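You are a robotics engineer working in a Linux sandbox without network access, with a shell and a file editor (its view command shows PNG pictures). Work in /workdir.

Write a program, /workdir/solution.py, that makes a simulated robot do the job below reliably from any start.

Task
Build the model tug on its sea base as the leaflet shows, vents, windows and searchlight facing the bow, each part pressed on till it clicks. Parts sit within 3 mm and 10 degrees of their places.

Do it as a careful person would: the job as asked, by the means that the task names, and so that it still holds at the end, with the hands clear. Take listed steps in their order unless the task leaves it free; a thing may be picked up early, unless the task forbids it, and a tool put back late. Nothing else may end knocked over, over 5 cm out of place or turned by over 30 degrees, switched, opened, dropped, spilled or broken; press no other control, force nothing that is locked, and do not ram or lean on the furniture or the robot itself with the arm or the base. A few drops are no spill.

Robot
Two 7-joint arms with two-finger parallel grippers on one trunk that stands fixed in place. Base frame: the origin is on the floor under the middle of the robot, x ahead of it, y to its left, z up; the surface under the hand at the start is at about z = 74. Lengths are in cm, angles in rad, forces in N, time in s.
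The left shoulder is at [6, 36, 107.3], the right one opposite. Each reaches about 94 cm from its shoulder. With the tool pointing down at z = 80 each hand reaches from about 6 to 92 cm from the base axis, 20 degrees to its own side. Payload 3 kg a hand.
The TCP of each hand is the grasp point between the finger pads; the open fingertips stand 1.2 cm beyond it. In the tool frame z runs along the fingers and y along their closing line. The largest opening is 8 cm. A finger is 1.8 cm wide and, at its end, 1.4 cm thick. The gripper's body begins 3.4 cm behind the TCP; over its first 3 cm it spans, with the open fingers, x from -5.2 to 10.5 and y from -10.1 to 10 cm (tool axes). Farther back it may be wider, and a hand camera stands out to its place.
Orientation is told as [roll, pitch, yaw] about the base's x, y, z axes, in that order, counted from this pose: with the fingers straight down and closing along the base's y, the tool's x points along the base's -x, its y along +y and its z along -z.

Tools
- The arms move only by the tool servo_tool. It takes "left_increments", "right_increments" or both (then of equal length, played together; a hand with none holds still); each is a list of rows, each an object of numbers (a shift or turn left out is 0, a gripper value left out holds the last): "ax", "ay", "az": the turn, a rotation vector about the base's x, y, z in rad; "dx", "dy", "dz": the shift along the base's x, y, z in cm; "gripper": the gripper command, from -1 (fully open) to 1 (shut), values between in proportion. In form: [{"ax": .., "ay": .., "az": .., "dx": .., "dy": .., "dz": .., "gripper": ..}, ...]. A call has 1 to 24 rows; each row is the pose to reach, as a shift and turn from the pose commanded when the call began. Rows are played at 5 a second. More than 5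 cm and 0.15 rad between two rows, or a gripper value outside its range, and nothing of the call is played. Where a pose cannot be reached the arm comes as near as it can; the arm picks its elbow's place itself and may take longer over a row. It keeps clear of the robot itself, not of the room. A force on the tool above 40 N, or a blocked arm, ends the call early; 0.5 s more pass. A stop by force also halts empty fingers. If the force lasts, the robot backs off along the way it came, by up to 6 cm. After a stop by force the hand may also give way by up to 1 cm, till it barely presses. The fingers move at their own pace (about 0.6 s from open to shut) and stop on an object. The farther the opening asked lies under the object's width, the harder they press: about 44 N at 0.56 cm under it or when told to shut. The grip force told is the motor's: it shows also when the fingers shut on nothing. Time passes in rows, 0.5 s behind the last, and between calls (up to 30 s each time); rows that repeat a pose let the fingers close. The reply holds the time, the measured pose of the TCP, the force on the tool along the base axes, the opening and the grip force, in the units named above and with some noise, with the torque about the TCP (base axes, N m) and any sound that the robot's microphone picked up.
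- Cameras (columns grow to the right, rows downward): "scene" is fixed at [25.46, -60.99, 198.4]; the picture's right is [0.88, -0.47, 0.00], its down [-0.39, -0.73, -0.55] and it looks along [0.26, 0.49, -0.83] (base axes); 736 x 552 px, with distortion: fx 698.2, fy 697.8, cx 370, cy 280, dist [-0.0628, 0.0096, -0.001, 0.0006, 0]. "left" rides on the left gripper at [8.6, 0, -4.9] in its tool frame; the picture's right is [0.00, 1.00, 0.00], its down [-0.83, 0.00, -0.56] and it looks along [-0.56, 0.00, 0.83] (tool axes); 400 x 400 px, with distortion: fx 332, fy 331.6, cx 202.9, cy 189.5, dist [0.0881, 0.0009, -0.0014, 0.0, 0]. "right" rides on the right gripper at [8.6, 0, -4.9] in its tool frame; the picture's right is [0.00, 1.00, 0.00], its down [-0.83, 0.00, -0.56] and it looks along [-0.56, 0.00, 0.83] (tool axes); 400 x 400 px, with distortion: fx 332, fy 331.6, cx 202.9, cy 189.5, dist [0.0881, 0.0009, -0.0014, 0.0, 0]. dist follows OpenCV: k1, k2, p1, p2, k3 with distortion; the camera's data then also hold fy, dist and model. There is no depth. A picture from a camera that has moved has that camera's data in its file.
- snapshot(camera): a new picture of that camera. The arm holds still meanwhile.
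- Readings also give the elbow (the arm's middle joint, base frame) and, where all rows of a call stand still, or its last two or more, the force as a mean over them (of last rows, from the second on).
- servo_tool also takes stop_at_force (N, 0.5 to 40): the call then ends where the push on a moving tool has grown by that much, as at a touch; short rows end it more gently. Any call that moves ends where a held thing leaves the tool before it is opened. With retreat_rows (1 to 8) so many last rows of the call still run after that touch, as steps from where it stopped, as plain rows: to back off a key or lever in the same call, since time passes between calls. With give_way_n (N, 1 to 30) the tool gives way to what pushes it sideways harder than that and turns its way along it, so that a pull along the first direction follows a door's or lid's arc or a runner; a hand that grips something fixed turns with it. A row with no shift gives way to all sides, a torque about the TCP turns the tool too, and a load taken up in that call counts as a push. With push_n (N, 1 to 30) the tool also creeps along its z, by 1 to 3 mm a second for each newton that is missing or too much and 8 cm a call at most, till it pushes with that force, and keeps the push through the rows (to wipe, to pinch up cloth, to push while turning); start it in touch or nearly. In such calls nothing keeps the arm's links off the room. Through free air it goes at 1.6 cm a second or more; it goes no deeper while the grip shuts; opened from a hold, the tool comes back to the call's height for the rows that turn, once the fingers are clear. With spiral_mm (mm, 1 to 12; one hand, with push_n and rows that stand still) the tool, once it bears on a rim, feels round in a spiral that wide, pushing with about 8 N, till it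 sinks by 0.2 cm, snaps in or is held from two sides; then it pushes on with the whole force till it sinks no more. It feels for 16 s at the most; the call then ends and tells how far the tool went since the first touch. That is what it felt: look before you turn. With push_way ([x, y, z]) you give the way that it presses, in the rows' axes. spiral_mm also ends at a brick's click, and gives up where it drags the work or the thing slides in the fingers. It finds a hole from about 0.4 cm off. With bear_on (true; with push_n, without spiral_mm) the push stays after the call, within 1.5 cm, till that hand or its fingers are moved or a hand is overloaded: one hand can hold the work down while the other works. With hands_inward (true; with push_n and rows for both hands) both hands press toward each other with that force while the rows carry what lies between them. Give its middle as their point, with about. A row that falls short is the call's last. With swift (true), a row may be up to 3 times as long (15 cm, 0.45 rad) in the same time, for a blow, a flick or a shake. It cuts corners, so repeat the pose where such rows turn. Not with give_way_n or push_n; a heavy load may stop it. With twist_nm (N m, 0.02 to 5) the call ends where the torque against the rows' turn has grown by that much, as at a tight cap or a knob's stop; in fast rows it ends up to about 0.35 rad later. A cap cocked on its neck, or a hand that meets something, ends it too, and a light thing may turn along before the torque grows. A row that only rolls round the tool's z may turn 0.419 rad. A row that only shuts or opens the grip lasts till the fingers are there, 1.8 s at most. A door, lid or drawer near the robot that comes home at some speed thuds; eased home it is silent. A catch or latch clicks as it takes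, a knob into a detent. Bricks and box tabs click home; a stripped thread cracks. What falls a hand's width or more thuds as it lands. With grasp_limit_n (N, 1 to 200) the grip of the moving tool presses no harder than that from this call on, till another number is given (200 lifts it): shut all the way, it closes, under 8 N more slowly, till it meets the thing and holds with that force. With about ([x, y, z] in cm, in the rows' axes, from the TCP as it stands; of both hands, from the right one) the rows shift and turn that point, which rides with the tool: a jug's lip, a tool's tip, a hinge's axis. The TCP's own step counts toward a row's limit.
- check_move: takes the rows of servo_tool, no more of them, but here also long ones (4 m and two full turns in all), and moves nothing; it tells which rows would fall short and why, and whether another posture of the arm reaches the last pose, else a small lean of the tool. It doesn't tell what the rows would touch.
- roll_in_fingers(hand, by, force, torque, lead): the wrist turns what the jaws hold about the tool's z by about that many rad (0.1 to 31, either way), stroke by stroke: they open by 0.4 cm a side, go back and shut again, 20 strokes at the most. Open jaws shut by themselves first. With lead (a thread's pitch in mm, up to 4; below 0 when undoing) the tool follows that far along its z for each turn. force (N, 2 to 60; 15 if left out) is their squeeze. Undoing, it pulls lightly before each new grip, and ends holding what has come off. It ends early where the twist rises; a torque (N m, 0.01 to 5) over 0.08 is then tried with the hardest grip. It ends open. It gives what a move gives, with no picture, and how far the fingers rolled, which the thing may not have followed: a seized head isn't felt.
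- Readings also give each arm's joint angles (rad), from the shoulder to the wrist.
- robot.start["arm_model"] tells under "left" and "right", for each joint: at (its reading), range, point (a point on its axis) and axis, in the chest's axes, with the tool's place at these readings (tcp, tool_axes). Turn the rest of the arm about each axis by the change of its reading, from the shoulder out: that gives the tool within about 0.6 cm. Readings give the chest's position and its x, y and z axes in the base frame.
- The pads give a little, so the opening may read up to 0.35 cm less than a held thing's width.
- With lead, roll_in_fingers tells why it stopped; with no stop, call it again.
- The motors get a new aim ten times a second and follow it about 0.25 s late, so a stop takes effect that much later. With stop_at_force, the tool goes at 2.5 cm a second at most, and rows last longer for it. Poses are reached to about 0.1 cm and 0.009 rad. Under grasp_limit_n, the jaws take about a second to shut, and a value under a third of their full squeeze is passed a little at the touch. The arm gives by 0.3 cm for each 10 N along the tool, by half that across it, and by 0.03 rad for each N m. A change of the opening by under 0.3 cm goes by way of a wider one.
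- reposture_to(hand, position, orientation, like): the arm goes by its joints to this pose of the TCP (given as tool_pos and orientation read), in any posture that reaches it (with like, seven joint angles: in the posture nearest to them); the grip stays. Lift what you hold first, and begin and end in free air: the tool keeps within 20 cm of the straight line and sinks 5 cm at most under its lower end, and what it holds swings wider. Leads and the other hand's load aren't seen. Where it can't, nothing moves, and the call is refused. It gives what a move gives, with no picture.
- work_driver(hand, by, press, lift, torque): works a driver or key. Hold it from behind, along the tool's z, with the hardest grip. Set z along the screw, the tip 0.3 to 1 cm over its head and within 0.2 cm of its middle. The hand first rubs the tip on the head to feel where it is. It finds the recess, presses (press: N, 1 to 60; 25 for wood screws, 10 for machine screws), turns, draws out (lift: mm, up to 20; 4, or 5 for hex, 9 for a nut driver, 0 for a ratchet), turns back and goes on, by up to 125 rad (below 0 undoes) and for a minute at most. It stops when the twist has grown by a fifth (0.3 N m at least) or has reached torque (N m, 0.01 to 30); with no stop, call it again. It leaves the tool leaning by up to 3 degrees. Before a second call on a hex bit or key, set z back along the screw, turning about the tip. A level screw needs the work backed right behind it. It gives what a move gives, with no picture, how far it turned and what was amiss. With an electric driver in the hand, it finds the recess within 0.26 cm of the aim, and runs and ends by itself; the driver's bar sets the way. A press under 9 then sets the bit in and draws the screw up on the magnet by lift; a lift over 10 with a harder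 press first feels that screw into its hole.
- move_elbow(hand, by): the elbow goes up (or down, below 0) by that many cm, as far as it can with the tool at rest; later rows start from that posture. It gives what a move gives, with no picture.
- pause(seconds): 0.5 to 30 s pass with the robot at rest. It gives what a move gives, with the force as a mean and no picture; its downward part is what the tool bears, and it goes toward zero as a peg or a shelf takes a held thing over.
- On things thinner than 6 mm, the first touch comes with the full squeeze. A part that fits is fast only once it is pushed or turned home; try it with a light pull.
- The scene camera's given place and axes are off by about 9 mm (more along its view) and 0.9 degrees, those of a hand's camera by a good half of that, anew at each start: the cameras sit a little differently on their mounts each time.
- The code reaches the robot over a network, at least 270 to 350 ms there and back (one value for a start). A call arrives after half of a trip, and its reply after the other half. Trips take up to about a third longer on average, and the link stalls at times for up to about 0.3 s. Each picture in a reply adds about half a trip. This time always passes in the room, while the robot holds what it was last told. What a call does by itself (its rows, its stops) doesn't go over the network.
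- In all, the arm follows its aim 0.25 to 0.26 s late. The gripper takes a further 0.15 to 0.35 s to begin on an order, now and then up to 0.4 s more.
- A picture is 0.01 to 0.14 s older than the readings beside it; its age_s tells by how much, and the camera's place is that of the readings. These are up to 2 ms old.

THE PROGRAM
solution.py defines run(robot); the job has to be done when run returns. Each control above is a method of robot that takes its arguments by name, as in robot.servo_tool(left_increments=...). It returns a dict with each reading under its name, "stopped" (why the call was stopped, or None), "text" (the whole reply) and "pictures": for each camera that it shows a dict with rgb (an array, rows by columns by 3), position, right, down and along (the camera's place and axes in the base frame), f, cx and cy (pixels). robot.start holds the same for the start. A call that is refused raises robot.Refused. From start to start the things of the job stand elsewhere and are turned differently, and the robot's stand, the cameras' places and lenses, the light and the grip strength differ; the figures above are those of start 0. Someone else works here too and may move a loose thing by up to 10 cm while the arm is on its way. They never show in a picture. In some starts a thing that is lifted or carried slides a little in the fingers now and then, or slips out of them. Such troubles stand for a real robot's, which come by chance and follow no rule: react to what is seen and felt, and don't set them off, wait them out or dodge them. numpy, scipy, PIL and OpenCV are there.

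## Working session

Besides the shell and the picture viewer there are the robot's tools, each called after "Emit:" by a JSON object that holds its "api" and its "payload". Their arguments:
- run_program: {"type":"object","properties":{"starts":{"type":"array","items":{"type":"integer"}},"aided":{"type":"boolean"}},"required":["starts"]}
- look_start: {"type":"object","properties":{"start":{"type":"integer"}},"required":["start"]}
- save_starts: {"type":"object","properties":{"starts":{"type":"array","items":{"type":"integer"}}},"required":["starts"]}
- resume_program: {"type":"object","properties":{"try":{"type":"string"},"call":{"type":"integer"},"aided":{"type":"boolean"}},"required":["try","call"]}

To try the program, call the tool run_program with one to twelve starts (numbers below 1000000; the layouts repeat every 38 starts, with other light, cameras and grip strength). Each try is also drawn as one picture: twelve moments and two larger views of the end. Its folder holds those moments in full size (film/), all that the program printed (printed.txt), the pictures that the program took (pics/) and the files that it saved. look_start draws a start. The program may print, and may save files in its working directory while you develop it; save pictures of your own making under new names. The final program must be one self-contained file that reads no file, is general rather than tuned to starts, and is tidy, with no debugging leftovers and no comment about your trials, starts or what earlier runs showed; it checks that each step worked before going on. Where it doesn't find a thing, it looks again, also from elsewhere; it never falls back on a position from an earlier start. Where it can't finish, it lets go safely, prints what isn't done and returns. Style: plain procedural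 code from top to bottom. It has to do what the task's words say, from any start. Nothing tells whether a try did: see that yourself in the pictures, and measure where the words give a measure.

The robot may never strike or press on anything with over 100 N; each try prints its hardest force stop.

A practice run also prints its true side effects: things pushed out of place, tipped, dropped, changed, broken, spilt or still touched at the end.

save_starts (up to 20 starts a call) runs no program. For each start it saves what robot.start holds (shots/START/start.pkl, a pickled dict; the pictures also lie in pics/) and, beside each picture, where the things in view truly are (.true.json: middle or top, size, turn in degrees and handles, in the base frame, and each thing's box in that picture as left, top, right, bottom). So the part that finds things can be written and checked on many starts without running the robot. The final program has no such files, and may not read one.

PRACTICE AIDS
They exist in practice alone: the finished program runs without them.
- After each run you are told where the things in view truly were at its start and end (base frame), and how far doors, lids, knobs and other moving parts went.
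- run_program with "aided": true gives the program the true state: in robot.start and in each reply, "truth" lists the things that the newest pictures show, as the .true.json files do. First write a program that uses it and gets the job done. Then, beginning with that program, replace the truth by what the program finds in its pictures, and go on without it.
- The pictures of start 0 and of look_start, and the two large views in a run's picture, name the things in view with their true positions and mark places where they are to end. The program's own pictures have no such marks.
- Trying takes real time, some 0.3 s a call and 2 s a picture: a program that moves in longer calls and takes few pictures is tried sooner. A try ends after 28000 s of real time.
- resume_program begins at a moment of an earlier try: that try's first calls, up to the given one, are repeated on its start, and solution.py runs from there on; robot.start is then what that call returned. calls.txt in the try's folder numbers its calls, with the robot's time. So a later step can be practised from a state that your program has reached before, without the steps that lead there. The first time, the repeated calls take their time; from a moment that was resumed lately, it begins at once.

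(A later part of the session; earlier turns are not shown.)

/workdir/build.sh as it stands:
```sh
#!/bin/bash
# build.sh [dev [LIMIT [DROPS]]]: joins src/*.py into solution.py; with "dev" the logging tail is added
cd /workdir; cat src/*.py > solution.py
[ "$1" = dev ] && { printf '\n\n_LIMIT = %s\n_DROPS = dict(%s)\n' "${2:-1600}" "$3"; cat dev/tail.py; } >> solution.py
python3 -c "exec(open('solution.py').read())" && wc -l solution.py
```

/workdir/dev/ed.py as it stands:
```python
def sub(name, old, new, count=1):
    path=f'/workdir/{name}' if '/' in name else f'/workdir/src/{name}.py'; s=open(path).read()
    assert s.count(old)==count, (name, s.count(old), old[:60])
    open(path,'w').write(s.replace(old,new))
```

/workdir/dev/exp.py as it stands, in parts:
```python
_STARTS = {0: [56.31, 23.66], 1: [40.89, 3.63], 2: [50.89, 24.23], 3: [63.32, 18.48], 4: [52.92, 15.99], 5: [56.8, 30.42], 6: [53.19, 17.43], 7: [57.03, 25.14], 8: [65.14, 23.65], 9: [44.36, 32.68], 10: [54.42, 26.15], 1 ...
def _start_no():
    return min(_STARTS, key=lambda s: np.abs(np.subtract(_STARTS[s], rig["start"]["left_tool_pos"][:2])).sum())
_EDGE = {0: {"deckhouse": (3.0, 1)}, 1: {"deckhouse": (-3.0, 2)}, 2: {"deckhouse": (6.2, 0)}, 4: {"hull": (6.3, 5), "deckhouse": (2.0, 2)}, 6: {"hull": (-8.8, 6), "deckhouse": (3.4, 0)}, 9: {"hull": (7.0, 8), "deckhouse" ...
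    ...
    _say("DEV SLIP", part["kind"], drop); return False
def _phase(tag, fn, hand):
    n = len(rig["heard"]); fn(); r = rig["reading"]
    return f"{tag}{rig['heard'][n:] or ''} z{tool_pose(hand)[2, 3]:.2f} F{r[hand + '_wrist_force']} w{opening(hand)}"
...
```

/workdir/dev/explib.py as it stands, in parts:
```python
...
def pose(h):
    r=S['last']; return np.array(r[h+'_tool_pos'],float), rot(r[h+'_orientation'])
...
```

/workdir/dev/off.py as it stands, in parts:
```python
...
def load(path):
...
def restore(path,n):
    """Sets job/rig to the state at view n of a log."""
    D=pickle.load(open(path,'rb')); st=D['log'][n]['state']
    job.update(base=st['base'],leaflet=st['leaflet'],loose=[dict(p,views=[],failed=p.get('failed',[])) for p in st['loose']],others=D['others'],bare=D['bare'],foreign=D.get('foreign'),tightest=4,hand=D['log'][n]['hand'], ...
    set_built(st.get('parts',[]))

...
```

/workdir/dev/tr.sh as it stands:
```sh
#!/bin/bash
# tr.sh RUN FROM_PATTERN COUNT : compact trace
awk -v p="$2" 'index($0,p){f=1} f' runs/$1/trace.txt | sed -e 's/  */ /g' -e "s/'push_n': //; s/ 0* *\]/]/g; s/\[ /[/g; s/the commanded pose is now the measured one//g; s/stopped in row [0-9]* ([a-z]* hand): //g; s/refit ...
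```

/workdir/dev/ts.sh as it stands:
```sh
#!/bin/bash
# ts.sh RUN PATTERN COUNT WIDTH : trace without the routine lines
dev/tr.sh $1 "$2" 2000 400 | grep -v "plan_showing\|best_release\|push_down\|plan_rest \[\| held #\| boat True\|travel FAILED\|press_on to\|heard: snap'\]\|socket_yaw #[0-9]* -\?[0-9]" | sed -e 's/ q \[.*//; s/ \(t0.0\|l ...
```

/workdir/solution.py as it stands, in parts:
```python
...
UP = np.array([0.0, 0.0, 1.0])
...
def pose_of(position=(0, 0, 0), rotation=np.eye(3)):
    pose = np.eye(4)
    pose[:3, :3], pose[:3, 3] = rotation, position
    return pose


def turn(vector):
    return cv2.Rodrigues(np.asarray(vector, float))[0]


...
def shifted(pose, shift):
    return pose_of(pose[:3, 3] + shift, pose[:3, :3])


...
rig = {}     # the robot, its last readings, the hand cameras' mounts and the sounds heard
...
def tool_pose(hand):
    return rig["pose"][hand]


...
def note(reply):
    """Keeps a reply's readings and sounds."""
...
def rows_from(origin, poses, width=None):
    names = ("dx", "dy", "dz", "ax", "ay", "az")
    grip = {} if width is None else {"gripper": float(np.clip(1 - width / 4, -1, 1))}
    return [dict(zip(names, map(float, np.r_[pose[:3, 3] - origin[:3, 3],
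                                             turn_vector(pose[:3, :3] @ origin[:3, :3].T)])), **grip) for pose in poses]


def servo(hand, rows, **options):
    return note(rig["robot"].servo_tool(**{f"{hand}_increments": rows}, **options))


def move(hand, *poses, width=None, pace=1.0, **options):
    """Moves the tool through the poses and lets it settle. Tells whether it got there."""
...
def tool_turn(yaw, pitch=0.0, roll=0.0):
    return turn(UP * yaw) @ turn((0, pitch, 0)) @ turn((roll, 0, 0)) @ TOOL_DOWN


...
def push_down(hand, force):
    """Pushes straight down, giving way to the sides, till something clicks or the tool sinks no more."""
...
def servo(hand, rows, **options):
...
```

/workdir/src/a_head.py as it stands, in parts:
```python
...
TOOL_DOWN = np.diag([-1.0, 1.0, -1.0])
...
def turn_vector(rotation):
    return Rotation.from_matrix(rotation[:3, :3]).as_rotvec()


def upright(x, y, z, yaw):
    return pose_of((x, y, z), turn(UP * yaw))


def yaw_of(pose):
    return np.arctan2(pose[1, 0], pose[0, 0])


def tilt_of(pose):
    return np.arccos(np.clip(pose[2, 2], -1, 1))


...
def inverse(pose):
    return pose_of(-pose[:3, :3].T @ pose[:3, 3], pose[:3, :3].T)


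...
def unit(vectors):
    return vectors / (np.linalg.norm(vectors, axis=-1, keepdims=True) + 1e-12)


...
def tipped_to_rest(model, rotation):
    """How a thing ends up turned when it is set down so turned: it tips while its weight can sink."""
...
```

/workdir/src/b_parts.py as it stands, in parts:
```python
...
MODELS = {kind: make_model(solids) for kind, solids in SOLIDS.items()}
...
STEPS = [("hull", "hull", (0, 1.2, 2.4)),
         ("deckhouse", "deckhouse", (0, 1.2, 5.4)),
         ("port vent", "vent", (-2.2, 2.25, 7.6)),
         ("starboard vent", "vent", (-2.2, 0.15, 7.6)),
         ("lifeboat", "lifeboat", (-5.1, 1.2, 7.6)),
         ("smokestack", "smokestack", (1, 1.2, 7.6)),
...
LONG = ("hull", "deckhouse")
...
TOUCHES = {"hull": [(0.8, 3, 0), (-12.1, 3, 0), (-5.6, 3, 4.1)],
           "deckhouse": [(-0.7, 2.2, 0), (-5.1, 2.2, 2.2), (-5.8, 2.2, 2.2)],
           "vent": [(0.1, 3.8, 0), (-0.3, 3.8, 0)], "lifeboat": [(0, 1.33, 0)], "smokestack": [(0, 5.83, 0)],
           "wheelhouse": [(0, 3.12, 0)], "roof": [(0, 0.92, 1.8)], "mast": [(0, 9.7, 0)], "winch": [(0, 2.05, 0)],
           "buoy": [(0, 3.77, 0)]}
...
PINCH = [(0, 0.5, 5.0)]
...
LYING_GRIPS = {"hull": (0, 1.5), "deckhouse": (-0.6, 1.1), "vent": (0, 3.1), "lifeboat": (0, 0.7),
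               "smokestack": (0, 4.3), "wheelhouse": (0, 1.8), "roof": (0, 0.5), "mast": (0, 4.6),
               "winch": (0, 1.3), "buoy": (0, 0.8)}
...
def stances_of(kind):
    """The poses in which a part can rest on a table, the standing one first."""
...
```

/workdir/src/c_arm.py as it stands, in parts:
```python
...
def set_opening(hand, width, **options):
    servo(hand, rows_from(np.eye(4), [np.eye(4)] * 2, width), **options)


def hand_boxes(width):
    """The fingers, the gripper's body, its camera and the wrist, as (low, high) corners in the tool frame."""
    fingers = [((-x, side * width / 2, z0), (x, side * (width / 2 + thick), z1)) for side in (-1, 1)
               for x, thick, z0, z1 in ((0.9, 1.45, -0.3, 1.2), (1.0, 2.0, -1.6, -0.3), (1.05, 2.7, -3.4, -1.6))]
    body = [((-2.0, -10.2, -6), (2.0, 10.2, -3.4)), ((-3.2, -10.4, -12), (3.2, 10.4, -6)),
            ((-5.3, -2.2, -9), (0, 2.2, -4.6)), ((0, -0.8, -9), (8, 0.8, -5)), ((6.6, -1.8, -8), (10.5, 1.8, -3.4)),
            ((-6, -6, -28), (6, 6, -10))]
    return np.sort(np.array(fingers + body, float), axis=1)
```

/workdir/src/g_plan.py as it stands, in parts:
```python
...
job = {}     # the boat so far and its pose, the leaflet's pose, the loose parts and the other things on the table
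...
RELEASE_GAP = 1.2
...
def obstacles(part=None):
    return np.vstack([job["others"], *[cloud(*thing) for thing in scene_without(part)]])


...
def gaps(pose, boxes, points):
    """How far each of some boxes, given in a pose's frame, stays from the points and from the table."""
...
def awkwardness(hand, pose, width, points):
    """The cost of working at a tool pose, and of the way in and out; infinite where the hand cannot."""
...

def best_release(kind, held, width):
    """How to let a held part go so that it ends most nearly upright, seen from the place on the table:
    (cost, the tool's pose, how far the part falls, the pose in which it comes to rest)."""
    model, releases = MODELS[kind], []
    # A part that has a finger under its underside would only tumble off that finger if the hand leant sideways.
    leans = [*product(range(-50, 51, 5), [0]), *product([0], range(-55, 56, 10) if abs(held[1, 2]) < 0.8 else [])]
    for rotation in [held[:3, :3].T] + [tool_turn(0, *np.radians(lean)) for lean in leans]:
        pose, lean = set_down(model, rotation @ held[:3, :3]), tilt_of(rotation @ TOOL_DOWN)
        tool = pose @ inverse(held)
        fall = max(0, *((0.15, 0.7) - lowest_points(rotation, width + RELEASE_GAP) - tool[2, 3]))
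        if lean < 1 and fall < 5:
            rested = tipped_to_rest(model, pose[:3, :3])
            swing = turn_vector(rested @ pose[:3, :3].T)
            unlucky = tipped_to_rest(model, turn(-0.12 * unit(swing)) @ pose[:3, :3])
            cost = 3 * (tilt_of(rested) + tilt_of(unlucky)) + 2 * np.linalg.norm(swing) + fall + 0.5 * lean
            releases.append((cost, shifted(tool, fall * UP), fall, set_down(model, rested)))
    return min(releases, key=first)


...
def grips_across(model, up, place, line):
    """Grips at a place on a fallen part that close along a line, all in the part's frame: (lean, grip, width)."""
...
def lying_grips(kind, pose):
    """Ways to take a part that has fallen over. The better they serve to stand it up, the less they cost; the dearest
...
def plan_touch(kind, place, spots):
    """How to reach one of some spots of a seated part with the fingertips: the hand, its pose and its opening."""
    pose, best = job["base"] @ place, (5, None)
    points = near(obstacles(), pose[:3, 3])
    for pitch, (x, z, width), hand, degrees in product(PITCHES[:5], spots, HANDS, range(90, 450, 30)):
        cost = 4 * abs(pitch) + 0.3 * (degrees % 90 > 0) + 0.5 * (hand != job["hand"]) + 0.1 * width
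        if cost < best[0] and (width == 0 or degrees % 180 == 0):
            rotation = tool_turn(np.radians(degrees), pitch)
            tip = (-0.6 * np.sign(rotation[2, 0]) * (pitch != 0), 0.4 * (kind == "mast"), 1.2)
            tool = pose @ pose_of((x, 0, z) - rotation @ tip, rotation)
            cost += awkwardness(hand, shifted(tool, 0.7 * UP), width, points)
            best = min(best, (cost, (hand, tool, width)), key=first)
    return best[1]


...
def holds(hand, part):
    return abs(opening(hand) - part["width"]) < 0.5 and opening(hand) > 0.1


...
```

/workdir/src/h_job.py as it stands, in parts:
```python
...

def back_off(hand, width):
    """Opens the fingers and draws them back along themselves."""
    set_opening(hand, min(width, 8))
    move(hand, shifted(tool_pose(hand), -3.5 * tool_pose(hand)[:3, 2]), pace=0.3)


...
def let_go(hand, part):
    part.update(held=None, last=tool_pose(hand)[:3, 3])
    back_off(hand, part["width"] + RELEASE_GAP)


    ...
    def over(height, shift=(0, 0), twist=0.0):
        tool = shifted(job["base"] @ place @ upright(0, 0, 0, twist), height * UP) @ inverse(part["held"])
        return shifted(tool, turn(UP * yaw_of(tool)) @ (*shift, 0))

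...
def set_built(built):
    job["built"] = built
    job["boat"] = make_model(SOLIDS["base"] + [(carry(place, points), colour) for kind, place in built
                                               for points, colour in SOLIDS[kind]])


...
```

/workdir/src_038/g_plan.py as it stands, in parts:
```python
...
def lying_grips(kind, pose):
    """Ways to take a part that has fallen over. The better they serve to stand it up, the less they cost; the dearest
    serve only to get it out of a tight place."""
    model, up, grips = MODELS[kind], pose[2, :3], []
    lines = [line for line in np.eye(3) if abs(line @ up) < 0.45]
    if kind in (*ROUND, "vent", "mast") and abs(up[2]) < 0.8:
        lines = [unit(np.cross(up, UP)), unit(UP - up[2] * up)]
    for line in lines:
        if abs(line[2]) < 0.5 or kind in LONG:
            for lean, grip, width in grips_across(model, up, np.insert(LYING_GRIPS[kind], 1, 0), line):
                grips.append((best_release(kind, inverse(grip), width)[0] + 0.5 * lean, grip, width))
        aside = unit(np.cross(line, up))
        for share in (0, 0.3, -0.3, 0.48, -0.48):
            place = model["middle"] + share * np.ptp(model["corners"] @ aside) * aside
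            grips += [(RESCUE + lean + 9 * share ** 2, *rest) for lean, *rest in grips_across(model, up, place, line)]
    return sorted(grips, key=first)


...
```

```bash
cd /workdir; grep -h CYCLE runs/040_*/trace.txt | python3 -c "
import sys,re,collections
c=collections.Counter()
for l in sys.stdin:
    v=l.split('CYCLE ')[1][0]; c[v]+=1
    for m in re.finditer(r'(\w+)\[(\'[^\]]*)\]',l): c[v,m.group(1),m.group(2)]+=1
print(c)"; for s in 3 5 10 11 13 19; do echo "# $s"; grep -h "PINCH" runs/040_start$s/trace.txt | sed -e 's/ F\[[^]]*\]//g; s/  */ /g; s/.*PINCH//' | cut -c1-150; done
```

```text
Counter({'A': 30, 'B': 30, 'C': 30, ('C', 'shut', "'pop'"): 5, ('A', 'shut', "'pop'"): 2, ('B', 'shut', "'pop'"): 2, ('B', 'ease', "'pop'"): 2, ('C', 'shut', "'snap'"): 2, ('C', 'push', "'snap'"): 1, ('C', 'open', "'pop', 'snap'"): 1, ('C', 'push', "'pop'"): 1, ('C', 'open', "'snap'"): 1, ('B', 'shut', "'pop', 'pop'"): 1, ('B', 'push', "'snap'"): 1, ('A', 'open', "'pop'"): 1, ('A', 'shut', "'snap'"): 1, ('A', 'shut', "'pop', 'pop'"): 1, ('A', 'push', "'snap'"): 1})
# 3
# 5
 l 180 0.8 -8 True short 0.07 shut['pop'] z83.66 w3.97 | push z83.63 w3.97 | open z83.58 w5.05
 l 180 0.5 0 True short 0.03 shut['snap'] z83.37 w3.39 | push z83.37 w3.37 | open z83.19 w4.99
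 l 180 1.0 -7 True short -0.01 shut['pop', 'pop'] z83.82 w4.01 | push z83.81 w4.01 | open z83.63 w4.95
 l 180 0.55 -10 False short 0.39 shut z83.75 w3.97 | push z83.73 w3.97 | open z83.69 w4.98
 l 0 0.8 -14 False short 0.64 shut z84.23 w3.98 | push z84.23 w3.98 | open z84.16 w5.0
# 10
 r 180 0.8 -8 True short 0.05 shut z83.65 w3.89 | push['pop'] z83.62 w3.89 | open z83.56 w5.03
 r 180 0.5 0 True short 0.04 shut['snap'] z83.37 w3.41 | push z83.36 w3.41 | open z83.18 w4.98
 r 180 1.0 -7 True short -0.05 shut['pop', 'pop'] z83.73 w3.96 | push z83.71 w3.96 | open z83.54 w4.96
 r 180 0.55 -10 False short 0.39 shut z83.73 w3.96 | push z83.72 w3.96 | open z83.70 w4.97
 l 0 0.8 -14 False short 0.70 shut z84.26 w3.98 | push z84.26 w3.98 | open z84.26 w5.02
# 11
# 13
 l 180 0.8 -8 True short -0.03 shut z83.56 w0.01 | push z82.13 w0.01 | open z82.06 w5.03
 l 180 0.5 0 True short -0.14 shut z83.16 w0.0 | push z81.35 w0.0 | open z81.26 w5.02
 l 180 1.0 -7 False short 0.63 shut z84.48 w0.0 | push z84.43 w0.0 | open z84.69 w5.03
 l 180 0.55 -10 True short 0.04 shut z83.38 w0.0 | push z81.48 w0.0 | open z81.37 w5.03
 l 0 0.8 -14 True short -0.03 shut z83.53 w0.0 | push z81.52 w0.0 | open z81.47 w4.97
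# 19
 l 180 0.8 -8 True short 0.02 shut z83.59 w3.39 | push z83.58 w3.39 | open z83.56 w4.96
 l 180 0.5 0 True short 0.02 shut z83.34 w3.41 | push z83.33 w3.41 | open z83.23 w4.99
 l 180 1.0 -7 True short -0.01 shut['pop'] z83.75 w3.98 | push z83.75 w3.98 | open z83.64 w4.94
 l 180 0.55 -10 False short 0.41 shut z83.75 w3.98 | push z83.74 w3.98 | open z83.72 w4.97
 l 0 0.8 -14 False short 0.80 shut z84.39 w4.02 | push z84.39 w4.02 | open z84.37 w4.97
```

```bash
cd /workdir && for s in 0 2 4 6 9; do echo "# $s"; dev/ts.sh 040_start$s "DEV SLIP" 400 400 | grep "DEV\|seek \[\|seek None\|plan_drag\|grasp \[\|put_down\|above 40\|left the tool" | sed -e 's/| err.*tilt/T/' | cut -c1-100 | head -17; done
```

```text
# 0
277 DEV SLIP deckhouse (3.0, 1)
364 seek [64.6 20.0 75.7] y-13.3 t90.1 T 90
428 seek [64.5 19.9 75.7] y-13.2 t90.1 T 90
491 seek [64.5 19.6 75.7] y-13.2 t90.1 T 90
555 seek [64.5 19.5 75.7] y-13.4 t90.1 T 90
619 seek [64.5 19.4 75.7] y-13.4 t90.1 T 90
683 seek [64.5 19.4 75.7] y-13.5 t90.1 T 90
747 seek [64.4 19.2 75.7] y-13.5 t90.1 T 90
810 seek [64.5 19.2 75.7] y-13.5 t90.1 T 90
872 seek [64.4 19. 75.7] y-13.5 t90.1 T 90
936 seek [64.4 18.8 75.7] y-13.6 t90.1 T 90
999 seek [64.3 18.7 75.7] y-13.9 t90.1 T 90
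1062 seek [64.3 18.5 75.7] y-13.9 t90.1 T 90
1126 seek [64.3 18.4 75.7] y-14.0 t90.1 T 90
1190 seek [64.2 18.2 75.7] y-14.0 t90.1 T 90
1253 seek [64.1 18.0 75.7] y-14.0 t90.1 T 90
# 2
265 DEV SLIP deckhouse (6.2, 0)
353 seek [78.3 -2.1 75.7] y-86.7 t90.1 T 90
432 seek [77.5 -2.2 77.] y-87.0 t156.7 T 157
432 plan_drag right [77.0 -2.4 78.8] y-30 way [-4. 0. 0.]
495 seek [76.0 -1.7 77.0] y-85.7 t177.5 T 177
495 plan_drag right [76.0 -1.9 78.3] y-30 way [-2. 3.4 0.]
567 seek [74.8 1.5 77.0] y-85.8 t177.1 T 177
567 grasp [74.8 1.5 77.0] y-85.8 t177.1 left cost 21.9 w3.5 [74.8 1.4 75.9] y-86 l[0. -1.]
596 grasp [74.8 1.5 77.0] y-85.9 t177.1 left cost 22.2 w3.5 [74.5 5.6 75.9] y-86 l[0. -1.]
615 put_down deckhouse
666 seek [68.2 26.6 77.0] y37.5 t177.1 T 177
666 grasp [68.2 26.6 77.0] y37.5 t177.1 left cost 14.1 w3.5 [67.5 26.1 76.2] y-142 l[30. -40.]
693 put_down deckhouse
751 seek [76.4 35.6 75.7] y-135.2 t90.1 T 90
751 grasp [76.4 35.6 75.7] y-135.2 t90.1 left cost 14.8 w2.7 [72.5 33.6 76.2] y45
770 put_down deckhouse
820 seek [67.8 27.2 75.7] y179.6 t90.1 T 90
# 4
83 205 DEV SLIP hull (6.3, 5)
282 seek [62.0 3.9 76.5] y-68.7 t85.7 T 85
282 grasp [62.0 3.9 76.5] y-68.7 t85.7 left cost 14.6 w3.0 [63.4 4.5 77.1] y-69 l[2. -4.]
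308 put_down hull
370 seek [72.4 9.8 76.5] y60.1 t85.7 T 85
370 grasp [72.4 9.8 76.5] y60.1 t85.7 left cost 14.5 w3.0 [71.1 10.5 77.1] y60 l[2. 4.]
393 put_down hull
452 seek [72.4 9.7 76.5] y59.8 t85.7 T 85
452 grasp [72.4 9.7 76.5] y59.8 t85.7 left cost 14.5 w3.0 [71.1 10.4 77.1] y60 l[2. 4.]
476 put_down hull
535 seek [72.3 9.6 76.5] y60.1 t85.7 T 85
535 grasp [72.3 9.6 76.5] y60.1 t85.7 left cost 14.5 w3.0 [71.0 10.4 77.1] y60 l[2. 4.]
558 put_down hull
617 seek [72.4 9.7 76.5] y59.4 t85.7 T 85
617 grasp [72.4 9.7 76.5] y59.4 t85.7 left cost 14.5 w3.0 [71.1 10.5 77.1] y59 l[2. 4.]
641 put_down hull
699 seek [72.3 9.6 76.5] y59.8 t85.7 T 85
# 6
87 229 DEV SLIP hull (-8.8, 6)
314 seek [60.6 22.3 76.5] y157.0 t85.7 T 85
314 grasp [60.6 22.3 76.5] y157.0 t85.7 left cost 14.4 w3.0 [60.1 20.9 77.1] y-23 l[-4. 2.]
338 put_down hull
396 seek [74.0 13.2 76.5] y90.0 t85.7 T 85
463 seek [74.6 13.1 76.5] y90.1 t85.7 T 85
463 grasp [74.6 13.1 76.5] y90.1 t85.7 left cost 14.7 w3.0 [73.2 13.1 77.1] y-90 l[-0. 4.]
489 put_down hull
542 seek [74.1 13.2 76.5] y90.0 t85.7 T 85
608 seek [74.6 13.2 76.5] y89.4 t85.7 T 85
608 grasp [74.6 13.2 76.5] y89.4 t85.7 left cost 14.7 w3.0 [73.1 13.2 77.1] y-91 l[0. 4.]
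635 put_down hull
687 seek [74.1 13.3 76.5] y89.8 t85.7 T 85
753 seek [74.6 13.3 76.5] y89.3 t85.7 T 85
753 grasp [74.6 13.3 76.5] y89.3 t85.7 left cost 14.7 w3.0 [73.1 13.3 77.1] y-91 l[0. 4.]
778 put_down hull
831 seek [73.9 13.2 76.5] y90.0 t85.7 T 85
# 9
86 217 DEV SLIP hull (7.0, 8)
310 seek [69.7 9.2 75.5] y-90.6 t35.8 T 36
310 plan_drag left [70.6 10.8 80.5] y-90 way [-7. 0. 0.]
435 seek [70. 9.1 75.4] y-90.6 t33.4 T 33
435 plan_drag left [70.8 10.8 80.3] y-90 way [-7. 0. 0.]
560 seek [69.9 9.2 75.5] y-90.3 t33.9 T 34
560 plan_drag left [70.8 10.9 80.4] y-90 way [-7. 0. 0.]
681 seek [73.9 9.0 74.] y-82.7 T 0
696 grasp [73.9 9.0 74.] y-82.7 left cost 3.0 w5.5 [74.2 6.6 76.3] y-84 l[12. -7.]
736 grasp [64.3 39.5 74.] y-110.3 left cost 0.1 w3.5 [64.3 39.5 75.6] y-110
765 DEV SLIP deckhouse (-8.6, 0)
847 seek [50.7 9.3 75.7] y-93.2 t90.1 T 90
847 plan_drag left [51.8 9.1 78.7] y-60 way [-6.0 -3.5 0.]
910 seek [49.9 8.6 75.7] y-93.2 t90.1 T 90
910 grasp [49.9 8.6 75.7] y-93.2 t90.1 left cost 18.2 w2.2 [50.6 1.7 76.1] y-93 l[38. -2.]
933 put_down deckhouse
992 seek [63.0 39. 75.7] y-29.7 t90.1 T 90
```

```bash
cd /workdir && dev/tr.sh 040_start0 "DEV SLIP" 22 150 | grep -v search; for s in 3 11 13; do echo "# $s"; grep "touch ->\|seek [a-z]" runs/040_start$s/trace.txt | sed -e 's/  */ /g' | cut -d' ' -f2- | tr '\n' ';' | cut -c1-900; echo; done; ls runs/040_start0/film; grep -c . runs/040_start0/calls.txt
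```

```text
109 277 DEV SLIP deckhouse (3.0, 1)
111 281 seek deckhouse
137 364 seek [64.6 20.09 75.79] y-13.3 t90.1 | err [-0.06 -0.01 -0.01] y-0.3 tilt 90
143 387 push_down 2 z79.08 [64.61 19.74] F[-0.2, 0.6, 2.4] open 0
145 394 seek deckhouse
159 428 seek [64.58 19.92 75.79] y-13.2 t90.1 | err [0.03 0.02 -0.01] y-0.2 tilt 90
165 450 push_down 2 z79.07 [64.41 19.68] F[-1.4, 2.0, 3.1] open 0
167 457 seek deckhouse
181 491 seek [64.53 19.64 75.79] y-13.2 t90.1 | err [-0.03 -0.05 -0.01] y-0.2 tilt 90
187 514 push_down 2 z79.08 [64.39 19.27] F[0.5, -0.4, 2.1] open 0
189 521 seek deckhouse
203 555 seek [64.51 19.52 75.79] y-13.4 t90.1 | err [0.05 0.03 -0.01] y-0.4 tilt 90
209 577 push_down 2 z79.10 [64.44 19.18] F[-0.3, 0.7, 3.5] open 0
211 584 seek deckhouse
# 3
426 touch -> wheelhouse 0.08 open 0;478 touch -> wheelhouse -4.56 open 1;648 seek roof;

# 11
284 seek hull;623 touch -> wheelhouse 0.09 open 0;674 touch -> wheelhouse -4.59 open 1;850 touch -> roof -3.73 open 1;914 seek mast;1007 seek mast;1095 seek mast;1189 seek mast;1277 seek mast;

# 13
438 touch -> wheelhouse 0.08 open 1;453 touch -> deckhouse 0.07 open 0;487 touch -> wheelhouse 0.05 open 1;502 touch -> deckhouse 0.08 open 0;543 touch -> wheelhouse 0.05 open 0;593 touch -> wheelhouse -4.56 open 1;754 touch -> roof -3.43 open 1;813 seek mast;894 seek mast;978 seek mast;

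00_0s.png
01_40s.png
02_79s.png
03_140s.png
04_204s.png
05_289s.png
06_374s.png
07_531s.png
08_757s.png
09_946s.png
10_1117s.png
11_1308s.png
461
```

```bash
cd /workdir && for s in 3 11 13; do grep -B6 -m1 "touch -> wheelhouse -4" runs/040_start$s/trace.txt | sed -e 's/  */ /g' | cut -c1-200; echo; done; cat runs/040_start0/calls.txt | awk '$2>1105 && $2<1160' | tr '\n' ';'; for s in 0 6; do ls runs/040_start$s/film | tr '\n' ' '; grep "push_down -> 2" runs/040_start$s/trace.txt | awk '{printf $2" "}'; echo; done
```

```text
172 426 touch -> wheelhouse 0.08 open 0
173 432 > servo r {} [68.53, -14.3, 87.25] F [3.1, -7.7, 11.3] w 4.54 ['heard: pop, pop']
175 443 move -> short right [ 68.18 -13.97 83.89] y93 l[ 0. -8.] at [ 68.36 -13.16 86.1 ] y93 l[ 1. -8.] q [ 0.17 0.58 0.19 1.87 -0.26 0.58 -1.08]
176 445 > servo r {'grasp_limit_n': 200} [67.93, -13.49, 86.22] F [0.0, 0.4, 0.4] w 0.0 ['heard: snap']
178 449 CYCLE A shut['snap'] z86.22 F[0.0, 0.4, 0.4] w0.0 | push z86.20 F[-0.5, -0.6, 3.3] w0.0 | open z86.09 F[0.7, 0.2, -0.1] w4.52
187 475 push_down -> 3 z81.36 [ 68.45 -13.95] F[-0.5, -0.9, 2.7] open 1
188 478 touch -> wheelhouse -4.56 open 1

240 629 > servo r {} [63.47, -2.27, 86.73] F [1.0, -3.1, 5.6] w 4.57 ['heard: pop']
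241 634 > servo r {} [63.42, -1.48, 85.86] F [-2.1, 5.7, 24.1] w 4.66 ['heard: pop']
242 638 move -> short right [63.37 -2.08 83.63] y90 l[-0. 0.] at [63.02 -1.33 85.5 ] y90 l[1. 1.] q [ 0.19 0.68 0.4 1.72 -0.32 0.81 -0.84]
243 641 > servo r {'grasp_limit_n': 200} [62.55, -1.9, 85.65] F [-0.5, 0.4, 0.3] w 0.0 ['heard: snap']
245 646 CYCLE C shut['snap'] z85.65 F[-0.5, 0.4, 0.3] w0.0 | push z84.63 F[-0.2, -0.1, 0.5] w0.0 | open z84.65 F[0.1, -0.5, 0.1] w4.6
254 671 push_down -> 3 z81.33 [63.42 -2.04] F[0.3, -0.6, 2.5] open 1
255 674 touch -> wheelhouse -4.59 open 1

218 549 > servo l {} [49.94, 2.62, 86.83] F [-5.3, -1.0, 6.1] w 4.5 ['heard: pop']
219 554 > servo l {} [50.45, 2.41, 85.52] F [3.6, -5.0, 19.5] w 4.69 ['heard: pop']
220 559 move -> short left [50.23 2.78 83.7 ] y-164 l[ 0. -0.] at [50.45 1.92 84.76] y-164 l[-2. -2.] q [-0.39 0.74 1.04 2.15 -0.95 0.78 -1.59]
221 561 > servo l {'grasp_limit_n': 200} [50.72, 1.39, 86.58] F [0.7, 0.4, 2.2] w 0.0 stopped in row 5 (left hand): the held thing left the tool; the commanded pose is now the measured one ['heard: sn
223 566 CYCLE C shut['snap'] z86.58 F[0.7, 0.4, 2.2] w0.0 | push z86.57 F[-0.6, 0.4, 2.6] w0.0 | open z86.57 F[-0.3, -0.7, -0.6] w4.55
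232 590 push_down -> 3 z81.36 [49.99 2.7 ] F[-0.5, 0.1, 2.6] open 1
233 593 touch -> wheelhouse -4.56 open 1

393 1105.4 s servo_tool;394 1105.8 s snapshot;395 1116.6 s servo_tool;396 1118.6 s servo_tool;397 1119.0 s snapshot;398 1122.5 s servo_tool;399 1122.8 s snapshot;400 1126.2 s servo_tool;401 1126.6 s snapshot;402 1136.2 s servo_tool;403 1137.3 s servo_tool;404 1139.7 s servo_tool;405 1143.0 s servo_tool;406 1145.8 s servo_tool;407 1148.7 s servo_tool;408 1153.5 s servo_tool;409 1155.7 s servo_tool;410 1158.3 s servo_tool;00_0s.png 01_40s.png 02_79s.png 03_140s.png 04_204s.png 05_289s.png 06_374s.png 07_531s.png 08_757s.png 09_946s.png 10_1117s.png 11_1308s.png 387 450 514 577 641 706 769 832 895 958 1021 1085 1149 1212 1276 
00_0s.png 01_40s.png 02_79s.png 03_142s.png 04_209s.png 05_325s.png 06_408s.png 07_568s.png 08_794s.png 09_988s.png 10_1174s.png 11_1303s.png 356 417 501 563 647 708 790 852 934 997 1079 1141 1224 1286 
```

```bash
cd /workdir && cat > dev/exp2.py <<'E'

np.set_printoptions(precision=2, suppress=True)
_NAME, _HALF, _TALL = "deckhouse", 1.77, 2.2
def _t(tag, hand="left"):
    t = [t for t in rig["robot"].snapshot(camera=hand)["truth"] if t["name"] == _NAME]
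    t = t[0] if t else None
    print(tag, tool_pose(hand)[:3, 3], rig["reading"][hand + "_wrist_force"], t and (np.round(t["centre"], 2), t["yaw"], t["tilt"]))
    return t
def run(robot):
    rig.update(robot=robot, start=_START, reading={}, pose={}, heard=[], table={}, easy={})
    note(robot.pause(seconds=0.5)); hand = "left"
    t = _t("start"); print(t)
    for variant in ("drag", "push"):
        yaw = np.radians(t["yaw"]); way = turn(UP * yaw) @ (0, -1, 0); c = np.array(t["centre"])
        edge = c + way * 1.53; edge[2] = 74 + 2 * _HALF
        if variant == "drag":
            tool = pose_of(edge - 0.55 * way, tool_turn(yaw + np.pi / 2, 0.4)) @ pose_of((0.8, 0, -1.2))
            move(hand, shifted(tool, 5 * UP), width=0); move(hand, shifted(tool, 0.3 * UP), pace=0.08, stop_at_force=2); push_down(hand, 2); _t("touch")
            for k in range(6):
                servo(hand, rows_from(np.eye(4), [pose_of(s * 0.7 * (way - 0.2 * UP)) for s in (0.33, 0.66, 1)]), push_n=2, push_way=[0, 0, -1]); _t("drag")
        else:
            tool = pose_of(edge - (_TALL + 0.9 + 1.2) * way + UP * (1.2 - 0.7), tool_turn(yaw + np.pi / 2))
            move(hand, shifted(tool, 5 * UP), width=0); move(hand, tool, pace=0.2); _t("beside")
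            move(hand, shifted(tool, 1.2 * way), pace=0.05); _t("at")
            for k in range(1, 7):
                move(hand, shifted(tool, 1.2 * way + k * 0.7 * way + UP * min(0.7, 0.3 * k)), pace=0.05); _t("push")
        move(hand, shifted(tool_pose(hand), 5 * UP), pace=0.3); t = _t("end")
        if t["tilt"] < 45: break
E
cat src/*.py > solution.py; python3 - <<'E' >> solution.py
import pickle
s=pickle.load(open('/workdir/shots/0/start.pkl','rb'))
print("_START =",{k:s[k] for k in("chest position","arm_model")})
E
cat dev/exp2.py >> solution.py; python3 -c "exec(open('solution.py').read())"
```

```text
(no output)
```

Emit:
{"api": "resume_program", "payload": {"try": "040_start0", "call": 137, "aided": true}}

```text
start 0: the program ran to its end; ended at 433 s after 43 calls; force stops 0; side effects: none; picture: runs/041_start0/film.png
truly, at the start (base frame, cm): model sea base middle [59.3, 6.7, 75.6], turned -13.0 degrees; model hull middle [82.4, 12.9, 76.0], turned -93.0 degrees; deckhouse middle [70.9, 30.2, 75.5], turned -115.0 degrees; wheelhouse middle [52.8, 26.0, 75.5], turned 103.0 degrees; wheelhouse roof middle [58.8, 38.4, 75.1], turned -99.0 degrees; cowl vent middle [83.3, -20.6, 75.9], turned 55.0 degrees; cowl vent middle [42.4, -17.0, 75.9], turned -164.0 degrees; model smokestack middle [88.4, -25.1, 76.9], turned -112.0 degrees; lifeboat middle [75.5, -17.0, 74.6], turned -104.0 degrees; model winch middle [66.3, -15.8, 75.0], turned 32.0 degrees; model mast middle [71.3, -10.1, 78.8], turned -147.0 degrees; model buoy middle [90.8, 40.2, 75.9], turned -47.0 degrees; pointer knob middle [61.2, -35.0, 75.0], turned -55.0 degrees; small green-based valve middle [69.1, -34.1, 77.5], turned -110.0 degrees; pointer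 knob middle [61.2, -41.6, 75.0], turned -115.0 degrees; small green-based valve middle [69.1, -40.5, 77.5], turned -60.0 degrees
truly, at the end (base frame, cm): model sea base middle [58.9, 5.6, 75.6], turned -14.0 degrees; model hull middle [59.2, 6.8, 78.4], turned -14.0 degrees; deckhouse middle [63.3, 14.3, 75.8], turned -14.0 degrees; wheelhouse middle [52.8, 26.0, 75.5], turned 103.0 degrees; wheelhouse roof middle [58.8, 38.4, 75.1], turned -99.0 degrees; cowl vent middle [83.3, -20.6, 75.9], turned 55.0 degrees; cowl vent middle [42.4, -17.0, 75.9], turned -164.0 degrees; model smokestack middle [88.4, -25.1, 76.9], turned -112.0 degrees; lifeboat middle [75.5, -17.0, 74.6], turned -104.0 degrees; model winch middle [66.3, -15.8, 75.0], turned 32.0 degrees; model mast middle [71.3, -10.1, 78.8], turned -147.0 degrees; model buoy middle [90.8, 40.2, 75.9], turned -47.0 degrees; model leaflet middle [98.8, 8.3, 91.3], turned -90.0 degrees; pilot lens middle [61.2, -47.8, 75.1], turned 90.0 degrees; pointer knob middle [61.2, -41.6, 75.0], turned -115.0 degrees; pointer knob middle [61.2, -35.0, 75.0], turned -55.0 degrees
start [57.22 13.56 93.09] [-0.1, 0.4, -0.9] (array([64.3, 18.6, 75.8]), -13.0, 90)
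{'name': 'deckhouse', 'centre': [64.3, 18.6, 75.8], 'size': [13.8, 3.6, 3.1], 'yaw': -13.0, 'tilt': 90, 'foot_top_z': [74.0, 77.6]}
touch [63.91 17.4  77.7 ] [-1.2, 0.3, 3.1] (array([64.3, 18.9, 75.8]), -13.0, 90)
drag [63.72 16.71 77.55] [0.1, 0.1, -0.3] (array([64.3, 18.9, 75.8]), -13.0, 90)
drag [63.59 16.06 77.11] [-0.5, -0.2, 0.1] (array([64.3, 18.9, 75.8]), -13.0, 90)
drag [63.42 15.35 76.73] [-0.6, 0.9, 0.8] (array([64.3, 18.9, 75.8]), -13.0, 90)
drag [63.24 14.67 76.35] [-0.3, 0.0, -0.7] (array([64.3, 18.9, 75.8]), -13.0, 90)
drag [63.24 14.44 76.13] [1.9, 9.1, 2.4] (array([64.3, 18.9, 75.8]), -13.0, 90)
drag [63.14 13.82 76.08] [3.0, 8.1, 1.1] (array([64.3, 18.9, 75.8]), -13.0, 90)
end [62.86 13.3  81.01] [-0.9, -0.5, -0.2] (array([64.3, 18.9, 75.8]), -13.0, 90)
beside [64.99 21.57 78.06] [-0.6, 0.2, 0.9] (array([64.3, 18.9, 75.8]), -13.0, 90)
at [64.68 20.4  77.96] [-0.2, 0.2, 0.3] (array([64.2, 18. , 75.8]), -13.0, 90)
push [64.56 19.8  78.38] [-0.2, -0.5, -0.2] (array([64. , 17.4, 75.8]), -13.0, 90)
push [64.33 19.02 78.62] [-0.5, -0.3, -0.2] (array([63.8, 16.6, 75.8]), -13.0, 90)
push [64.1  18.4  78.74] [0.2, 0.4, -0.5] (array([63.7, 16. , 75.8]), -13.0, 91)
push [64.08 17.71 78.82] [-0.8, -0.8, 0.5] (array([63.5, 15.5, 75.8]), -14.0, 90)
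push [63.88 17.04 78.83] [0.9, 1.2, 2.8] (array([63.5, 15.1, 75.8]), -14.0, 90)
push [63.77 16.27 78.83] [0.9, 1.3, 5.6] (array([63.4, 14.3, 75.8]), -14.0, 90)
end [63.74 16.25 83.49] [0.4, 0.6, 0.0] (array([63.3, 14.3, 75.8]), -14.0, 90)
```

```bash
cd /workdir && cp src_039/g_plan.py src_039/h_job.py src/ && cat > /tmp/e.py <<'E'
exec(open('/workdir/dev/ed.py').read())
sub('c_arm', '''((-5.3, -2.2, -9), (0, 2.2, -4.6)), ((0, -0.8, -9), (8, 0.8, -5)), ((6.6, -1.8, -8), (10.5, 1.8, -3.4)),
            ((-6, -6, -28), (6, 6, -10))]''', '''((-5.4, -2.2, -9), (0, 2.2, -4.45)), ((0, -0.8, -9), (8, 0.8, -6.2)),
            ((6.6, -1.8, -8), (10.5, 1.8, -3.4)), ((-6, -6, -28), (6, 6, -10))]''')
sub('g_plan', '''def best_release(kind, held, width):''', '''def held_edgewise(kind, held):
    """Whether a long part has a finger on its underside. It is then set down aslant on its edge and nudged over."""
    return kind in LONG and abs(held[1, 2]) > 0.8


def best_release(kind, held, width):''')
sub('g_plan', '''    model, releases = MODELS[kind], []
    leans = [*product(np.arange(-50, 51, 5), [0]), *product([0], np.arange(-55, 56, 10))]
''', '''    model, nudged, releases = MODELS[kind], held_edgewise(kind, held), []
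    leans = [*product(range(-50, 51, 5), [0]), *product([0], range(-36, 37, 4) if nudged else range(-55, 56, 10))]
''')
sub('g_plan', '''        if lean < 1 and fall < 5:
            rested = tipped_to_rest(model, pose[:3, :3])
            swing = turn_vector(rested @ pose[:3, :3].T)
            unlucky = tipped_to_rest(model, turn(-0.12 * unit(swing)) @ pose[:3, :3])
''', '''        if lean < 1 and fall < 5:
            freed = turn(0.5 * (nudged and fall == 0) * np.cross(rotation[:, 2], UP)) @ pose[:3, :3]
            rested = tipped_to_rest(model, freed)
            swing = turn_vector(rested @ freed.T)
            unlucky = tipped_to_rest(model, turn(-0.12 * unit(swing)) @ freed)
''')
sub('g_plan', '''        if abs(line[2]) < 0.5 or kind in LONG:
            for lean, grip, width in grips_across(model, up, np.insert(LYING_GRIPS[kind], 1, 0), line):
''', '''        if abs(line[2]) < 0.5 or kind in LONG:
            upper_edge = np.sign(up[1]) * (model["high"][1] - 0.2) * (abs(line[2]) > 0.5)
            for lean, grip, width in grips_across(model, up, np.insert(LYING_GRIPS[kind], 1, upper_edge), line):
''')
sub('g_plan', '''            cost += awkwardness(hand, shifted(tool, 0.7 * UP), width, points)
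''', '''            cost += awkwardness(hand, shifted(tool, 0.7 * UP), width, points)
            cost += 8 * max(0, 0.3 - gaps(tool, hand_boxes(width)[6:], points)[0].min())
''')
sub('h_job', '''def back_off(hand, width):
    """Opens the fingers and draws them back along themselves."""
    set_opening(hand, min(width, 8))
''', '''def back_off(hand, width, nudge=0):
    """Opens the fingers and draws them back along themselves, after a nudge to the side to which the hand leans."""
    set_opening(hand, min(width, 8))
    if nudge:
        move(hand, shifted(tool_pose(hand), -nudge * tool_pose(hand)[:3, 2] * (1, 1, 0)), pace=0.06, stop_at_force=4)
''')
sub('h_job', '''    part.update(held=None, last=tool_pose(hand)[:3, 3])
    back_off(hand, part["width"] + RELEASE_GAP)
''', '''    nudge = 4 * (held_edgewise(part["kind"], part["held"]) and holds(hand, part))
    part.update(held=None, last=tool_pose(hand)[:3, 3])
    back_off(hand, part["width"] + RELEASE_GAP, nudge)
''')
sub('h_job', '''    push_down(hand, 2)
    rows = rows_from(np.eye(4), [pose_of(share * way) for share in np.linspace(0.05, 1, 20)])
    servo(hand, rows, push_n=2, push_way=[0, 0, -1])''', '''    push_down(hand, 2)
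    rows = rows_from(np.eye(4), [pose_of(share * way) for share in np.linspace(0.05, 1, 20)])
    servo(hand, rows, push_n=6 if part["kind"] in LONG else 2, push_way=[0, 0, -1])''')
E
python3 /tmp/e.py; awk 'length>120' src/*.py; cat > dev/t52.py <<'E'
exec(open('/workdir/dev/off.py').read())
for kind in LONG:
    for st in stances_of(kind)[1:]:
        gs=lying_grips(kind,st)
        print(kind,st[2,:3].round(1),len(gs))
        for c,g,w in gs[:3:2]:
            o=best_release(kind,inverse(g),w)
            print('   ',f"{c:.1f} w{w:.2f}",(st@g)[:3,3].round(2),f"lean {np.degrees(tilt_of(o[1][:3, :3] @ TOOL_DOWN)):.0f} z{o[1][2,3]:.2f} fall {o[2]:.1f} lands {np.degrees(tilt_of(o[3])):.0f}")
for s in (20,22,26,27,39,42,47):
    p=f'runs/039_start{s}/log.pkl'; log,_=load(p); restore(p,len(log)-1); job['loose']=[]
    set_built([(k,upright(*q,0)) for _,k,q in STEPS]); out=[]
    for kind,place in job['built']:
        pl=plan_touch(kind,place,PINCH if kind=='wheelhouse' else TOUCHES[kind])
        if pl is None: out.append(kind[:4]+' NONE'); continue
        t=inverse(job['base'])@pl[1]
        out.append(f"{kind[:4]} {pl[0][0]}{np.degrees(yaw_of(t@pose_of(rotation=TOOL_DOWN))):.0f}/{np.degrees(tilt_of(t[:3,:3]@TOOL_DOWN)):.0f} g{gaps(pl[1],hand_boxes(pl[2])[6:],obstacles())[0].min():.1f}")
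    print(s,' '.join(out))
E
OPENBLAS_NUM_THREADS=1 python3 dev/t52.py
```

```text
hull [0.  1.  0.1] 108
    1.6 w3.01 [1.05 1.26 5.68] lean 36 z5.40 fall 0.0 lands 0
    1.7 w3.01 [1.12 1.32 5.67] lean 36 z6.50 fall 0.0 lands 0
hull [ 0.  -0.3 -1. ] 108
    3.7 w5.43 [ 0.53 -1.93  3.05] lean 50 z12.67 fall 0.0 lands 0
    3.7 w5.43 [ 0.26 -1.3   3.05] lean 50 z12.72 fall 0.0 lands 0
hull [ 0.   0.3 -1. ] 108
    3.7 w5.43 [ 1.73 -1.01  3.05] lean 50 z12.66 fall 0.0 lands 0
    3.7 w5.43 [ 1.19 -0.59  3.05] lean 50 z12.72 fall 0.0 lands 0
hull [ 0.  -1.   0.1] 108
    1.6 w3.01 [ 0.36 -1.6   5.68] lean 36 z5.40 fall 0.0 lands 0
    1.7 w3.01 [ 0.39 -1.69  5.67] lean 36 z6.49 fall 0.0 lands 0
deckhouse [ 0.  1. -0.] 108
    1.7 w2.20 [-0.69 -0.54  3.82] lean 36 z4.92 fall 0.0 lands 0
    1.7 w2.20 [-0.69 -0.54  3.82] lean 36 z4.92 fall 0.0 lands 0
deckhouse [-0.  -0.4 -0.9] 108
    5.6 w3.58 [-0.58  0.22  3.  ] lean 45 z6.54 fall 0.0 lands 90
    5.8 w3.58 [-0.86  0.85  3.  ] lean 45 z7.78 fall 0.0 lands 90
deckhouse [-0. -1. -0.] 108
    1.7 w2.20 [-0.64  0.24  3.82] lean 36 z4.72 fall 0.0 lands 0
    1.7 w2.20 [-0.64  0.24  3.82] lean 36 z4.72 fall 0.0 lands 0
deckhouse [-0.   0.4 -0.9] 108
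    5.6 w3.58 [-0.47 -0.41  3.  ] lean 45 z6.54 fall 0.0 lands 90
    5.8 w3.58 [-0.5 -1.1  3. ] lean 45 z7.78 fall 0.0 lands 90
deckhouse [1. 0. 0.] 216
    0.9 w3.58 [-0.28 -0.17  6.54] lean 35 z2.00 fall 0.0 lands 0
    1.2 w3.58 [-0.28 -0.17  6.54] lean 25 z3.08 fall 0.0 lands 0
deckhouse [-1. -0. -0.] 216
    0.9 w3.58 [-0.19  0.26  7.74] lean 35 z2.12 fall 0.0 lands 0
    1.2 w3.58 [-0.19  0.26  7.74] lean 25 z3.40 fall 0.0 lands 0
20 hull l-0/0 g2.0 deck l-0/11 g1.0 vent l180/0 g0.9 vent l180/0 g0.9 life l-0/0 g1.1 smok l90/0 g2.0 whee l180/0 g0.3 roof l-0/0 g1.7 mast l90/0 g2.0 winc l-0/0 g1.9 buoy l90/22 g0.8
22 hull l-0/0 g2.0 deck l-0/11 g0.9 vent l-0/0 g2.0 vent l-0/0 g2.0 life l-0/0 g1.1 smok l90/0 g2.0 whee r180/0 g0.3 roof l-0/0 g1.7 mast l-0/0 g2.0 winc l-0/0 g1.9 buoy l90/22 g0.8
26 hull r-0/0 g2.0 deck r-0/11 g1.0 vent r180/0 g0.9 vent r180/0 g0.9 life r-0/0 g1.1 smok r90/0 g2.0 whee r180/0 g0.3 roof r-0/0 g1.7 mast r90/0 g2.0 winc r-0/0 g1.9 buoy r90/22 g0.8
27 hull l-0/0 g2.0 deck l-0/11 g0.9 vent l-0/0 g2.0 vent l-0/0 g2.0 life l-0/0 g1.1 smok l90/0 g2.0 whee r180/0 g0.3 roof l-0/0 g1.7 mast l90/0 g2.0 winc l-0/0 g1.9 buoy l90/22 g0.8
39 hull l-0/0 g2.0 deck l-0/11 g0.9 vent l-0/0 g2.0 vent l-0/0 g2.0 life l-0/0 g1.1 smok l90/0 g2.0 whee r180/0 g0.3 roof l-0/0 g1.7 mast l90/0 g2.0 winc l-0/0 g1.9 buoy l90/22 g0.8
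42 hull l-0/0 g2.0 deck l-0/11 g1.0 vent l-0/0 g2.0 vent l-0/0 g2.0 life l-0/0 g1.1 smok l90/0 g2.0 whee r180/0 g0.3 roof l-0/0 g1.7 mast l90/0 g2.0 winc l-0/0 g1.9 buoy l90/22 g0.8
47 hull l-0/0 g2.0 deck l-0/11 g0.9 vent l-0/0 g2.0 vent l-0/0 g2.0 life l-0/0 g1.1 smok l90/0 g2.0 whee r180/0 g0.3 roof l-0/0 g1.7 mast l90/0 g2.0 winc l-0/0 g1.9 buoy l90/22 g0.8
```

```bash
cd /workdir && python3 - <<'E'
exec(open('/workdir/dev/ed.py').read())
sub('g_plan','range(-36, 37, 4) if nudged','(-33, 33) if nudged')
s=open('dev/exp.py').read()
s=s[:s.index('def _phase')].replace('return min(_STARTS, key=lambda s: np.abs(np.subtract(_STARTS[s], rig["start"]["left_tool_pos"][:2])).sum())','return next((s for s in _STARTS if np.abs(np.subtract(_STARTS[s], rig["start"]["left_tool_pos"][:2])).sum() < 0.05), None)')
open('dev/edge.py','w').write(s)
E
./build.sh dev 1500 '' && cat dev/edge.py >> solution.py && python3 -c "exec(open('solution.py').read())"
```

```text
1988 solution.py
```

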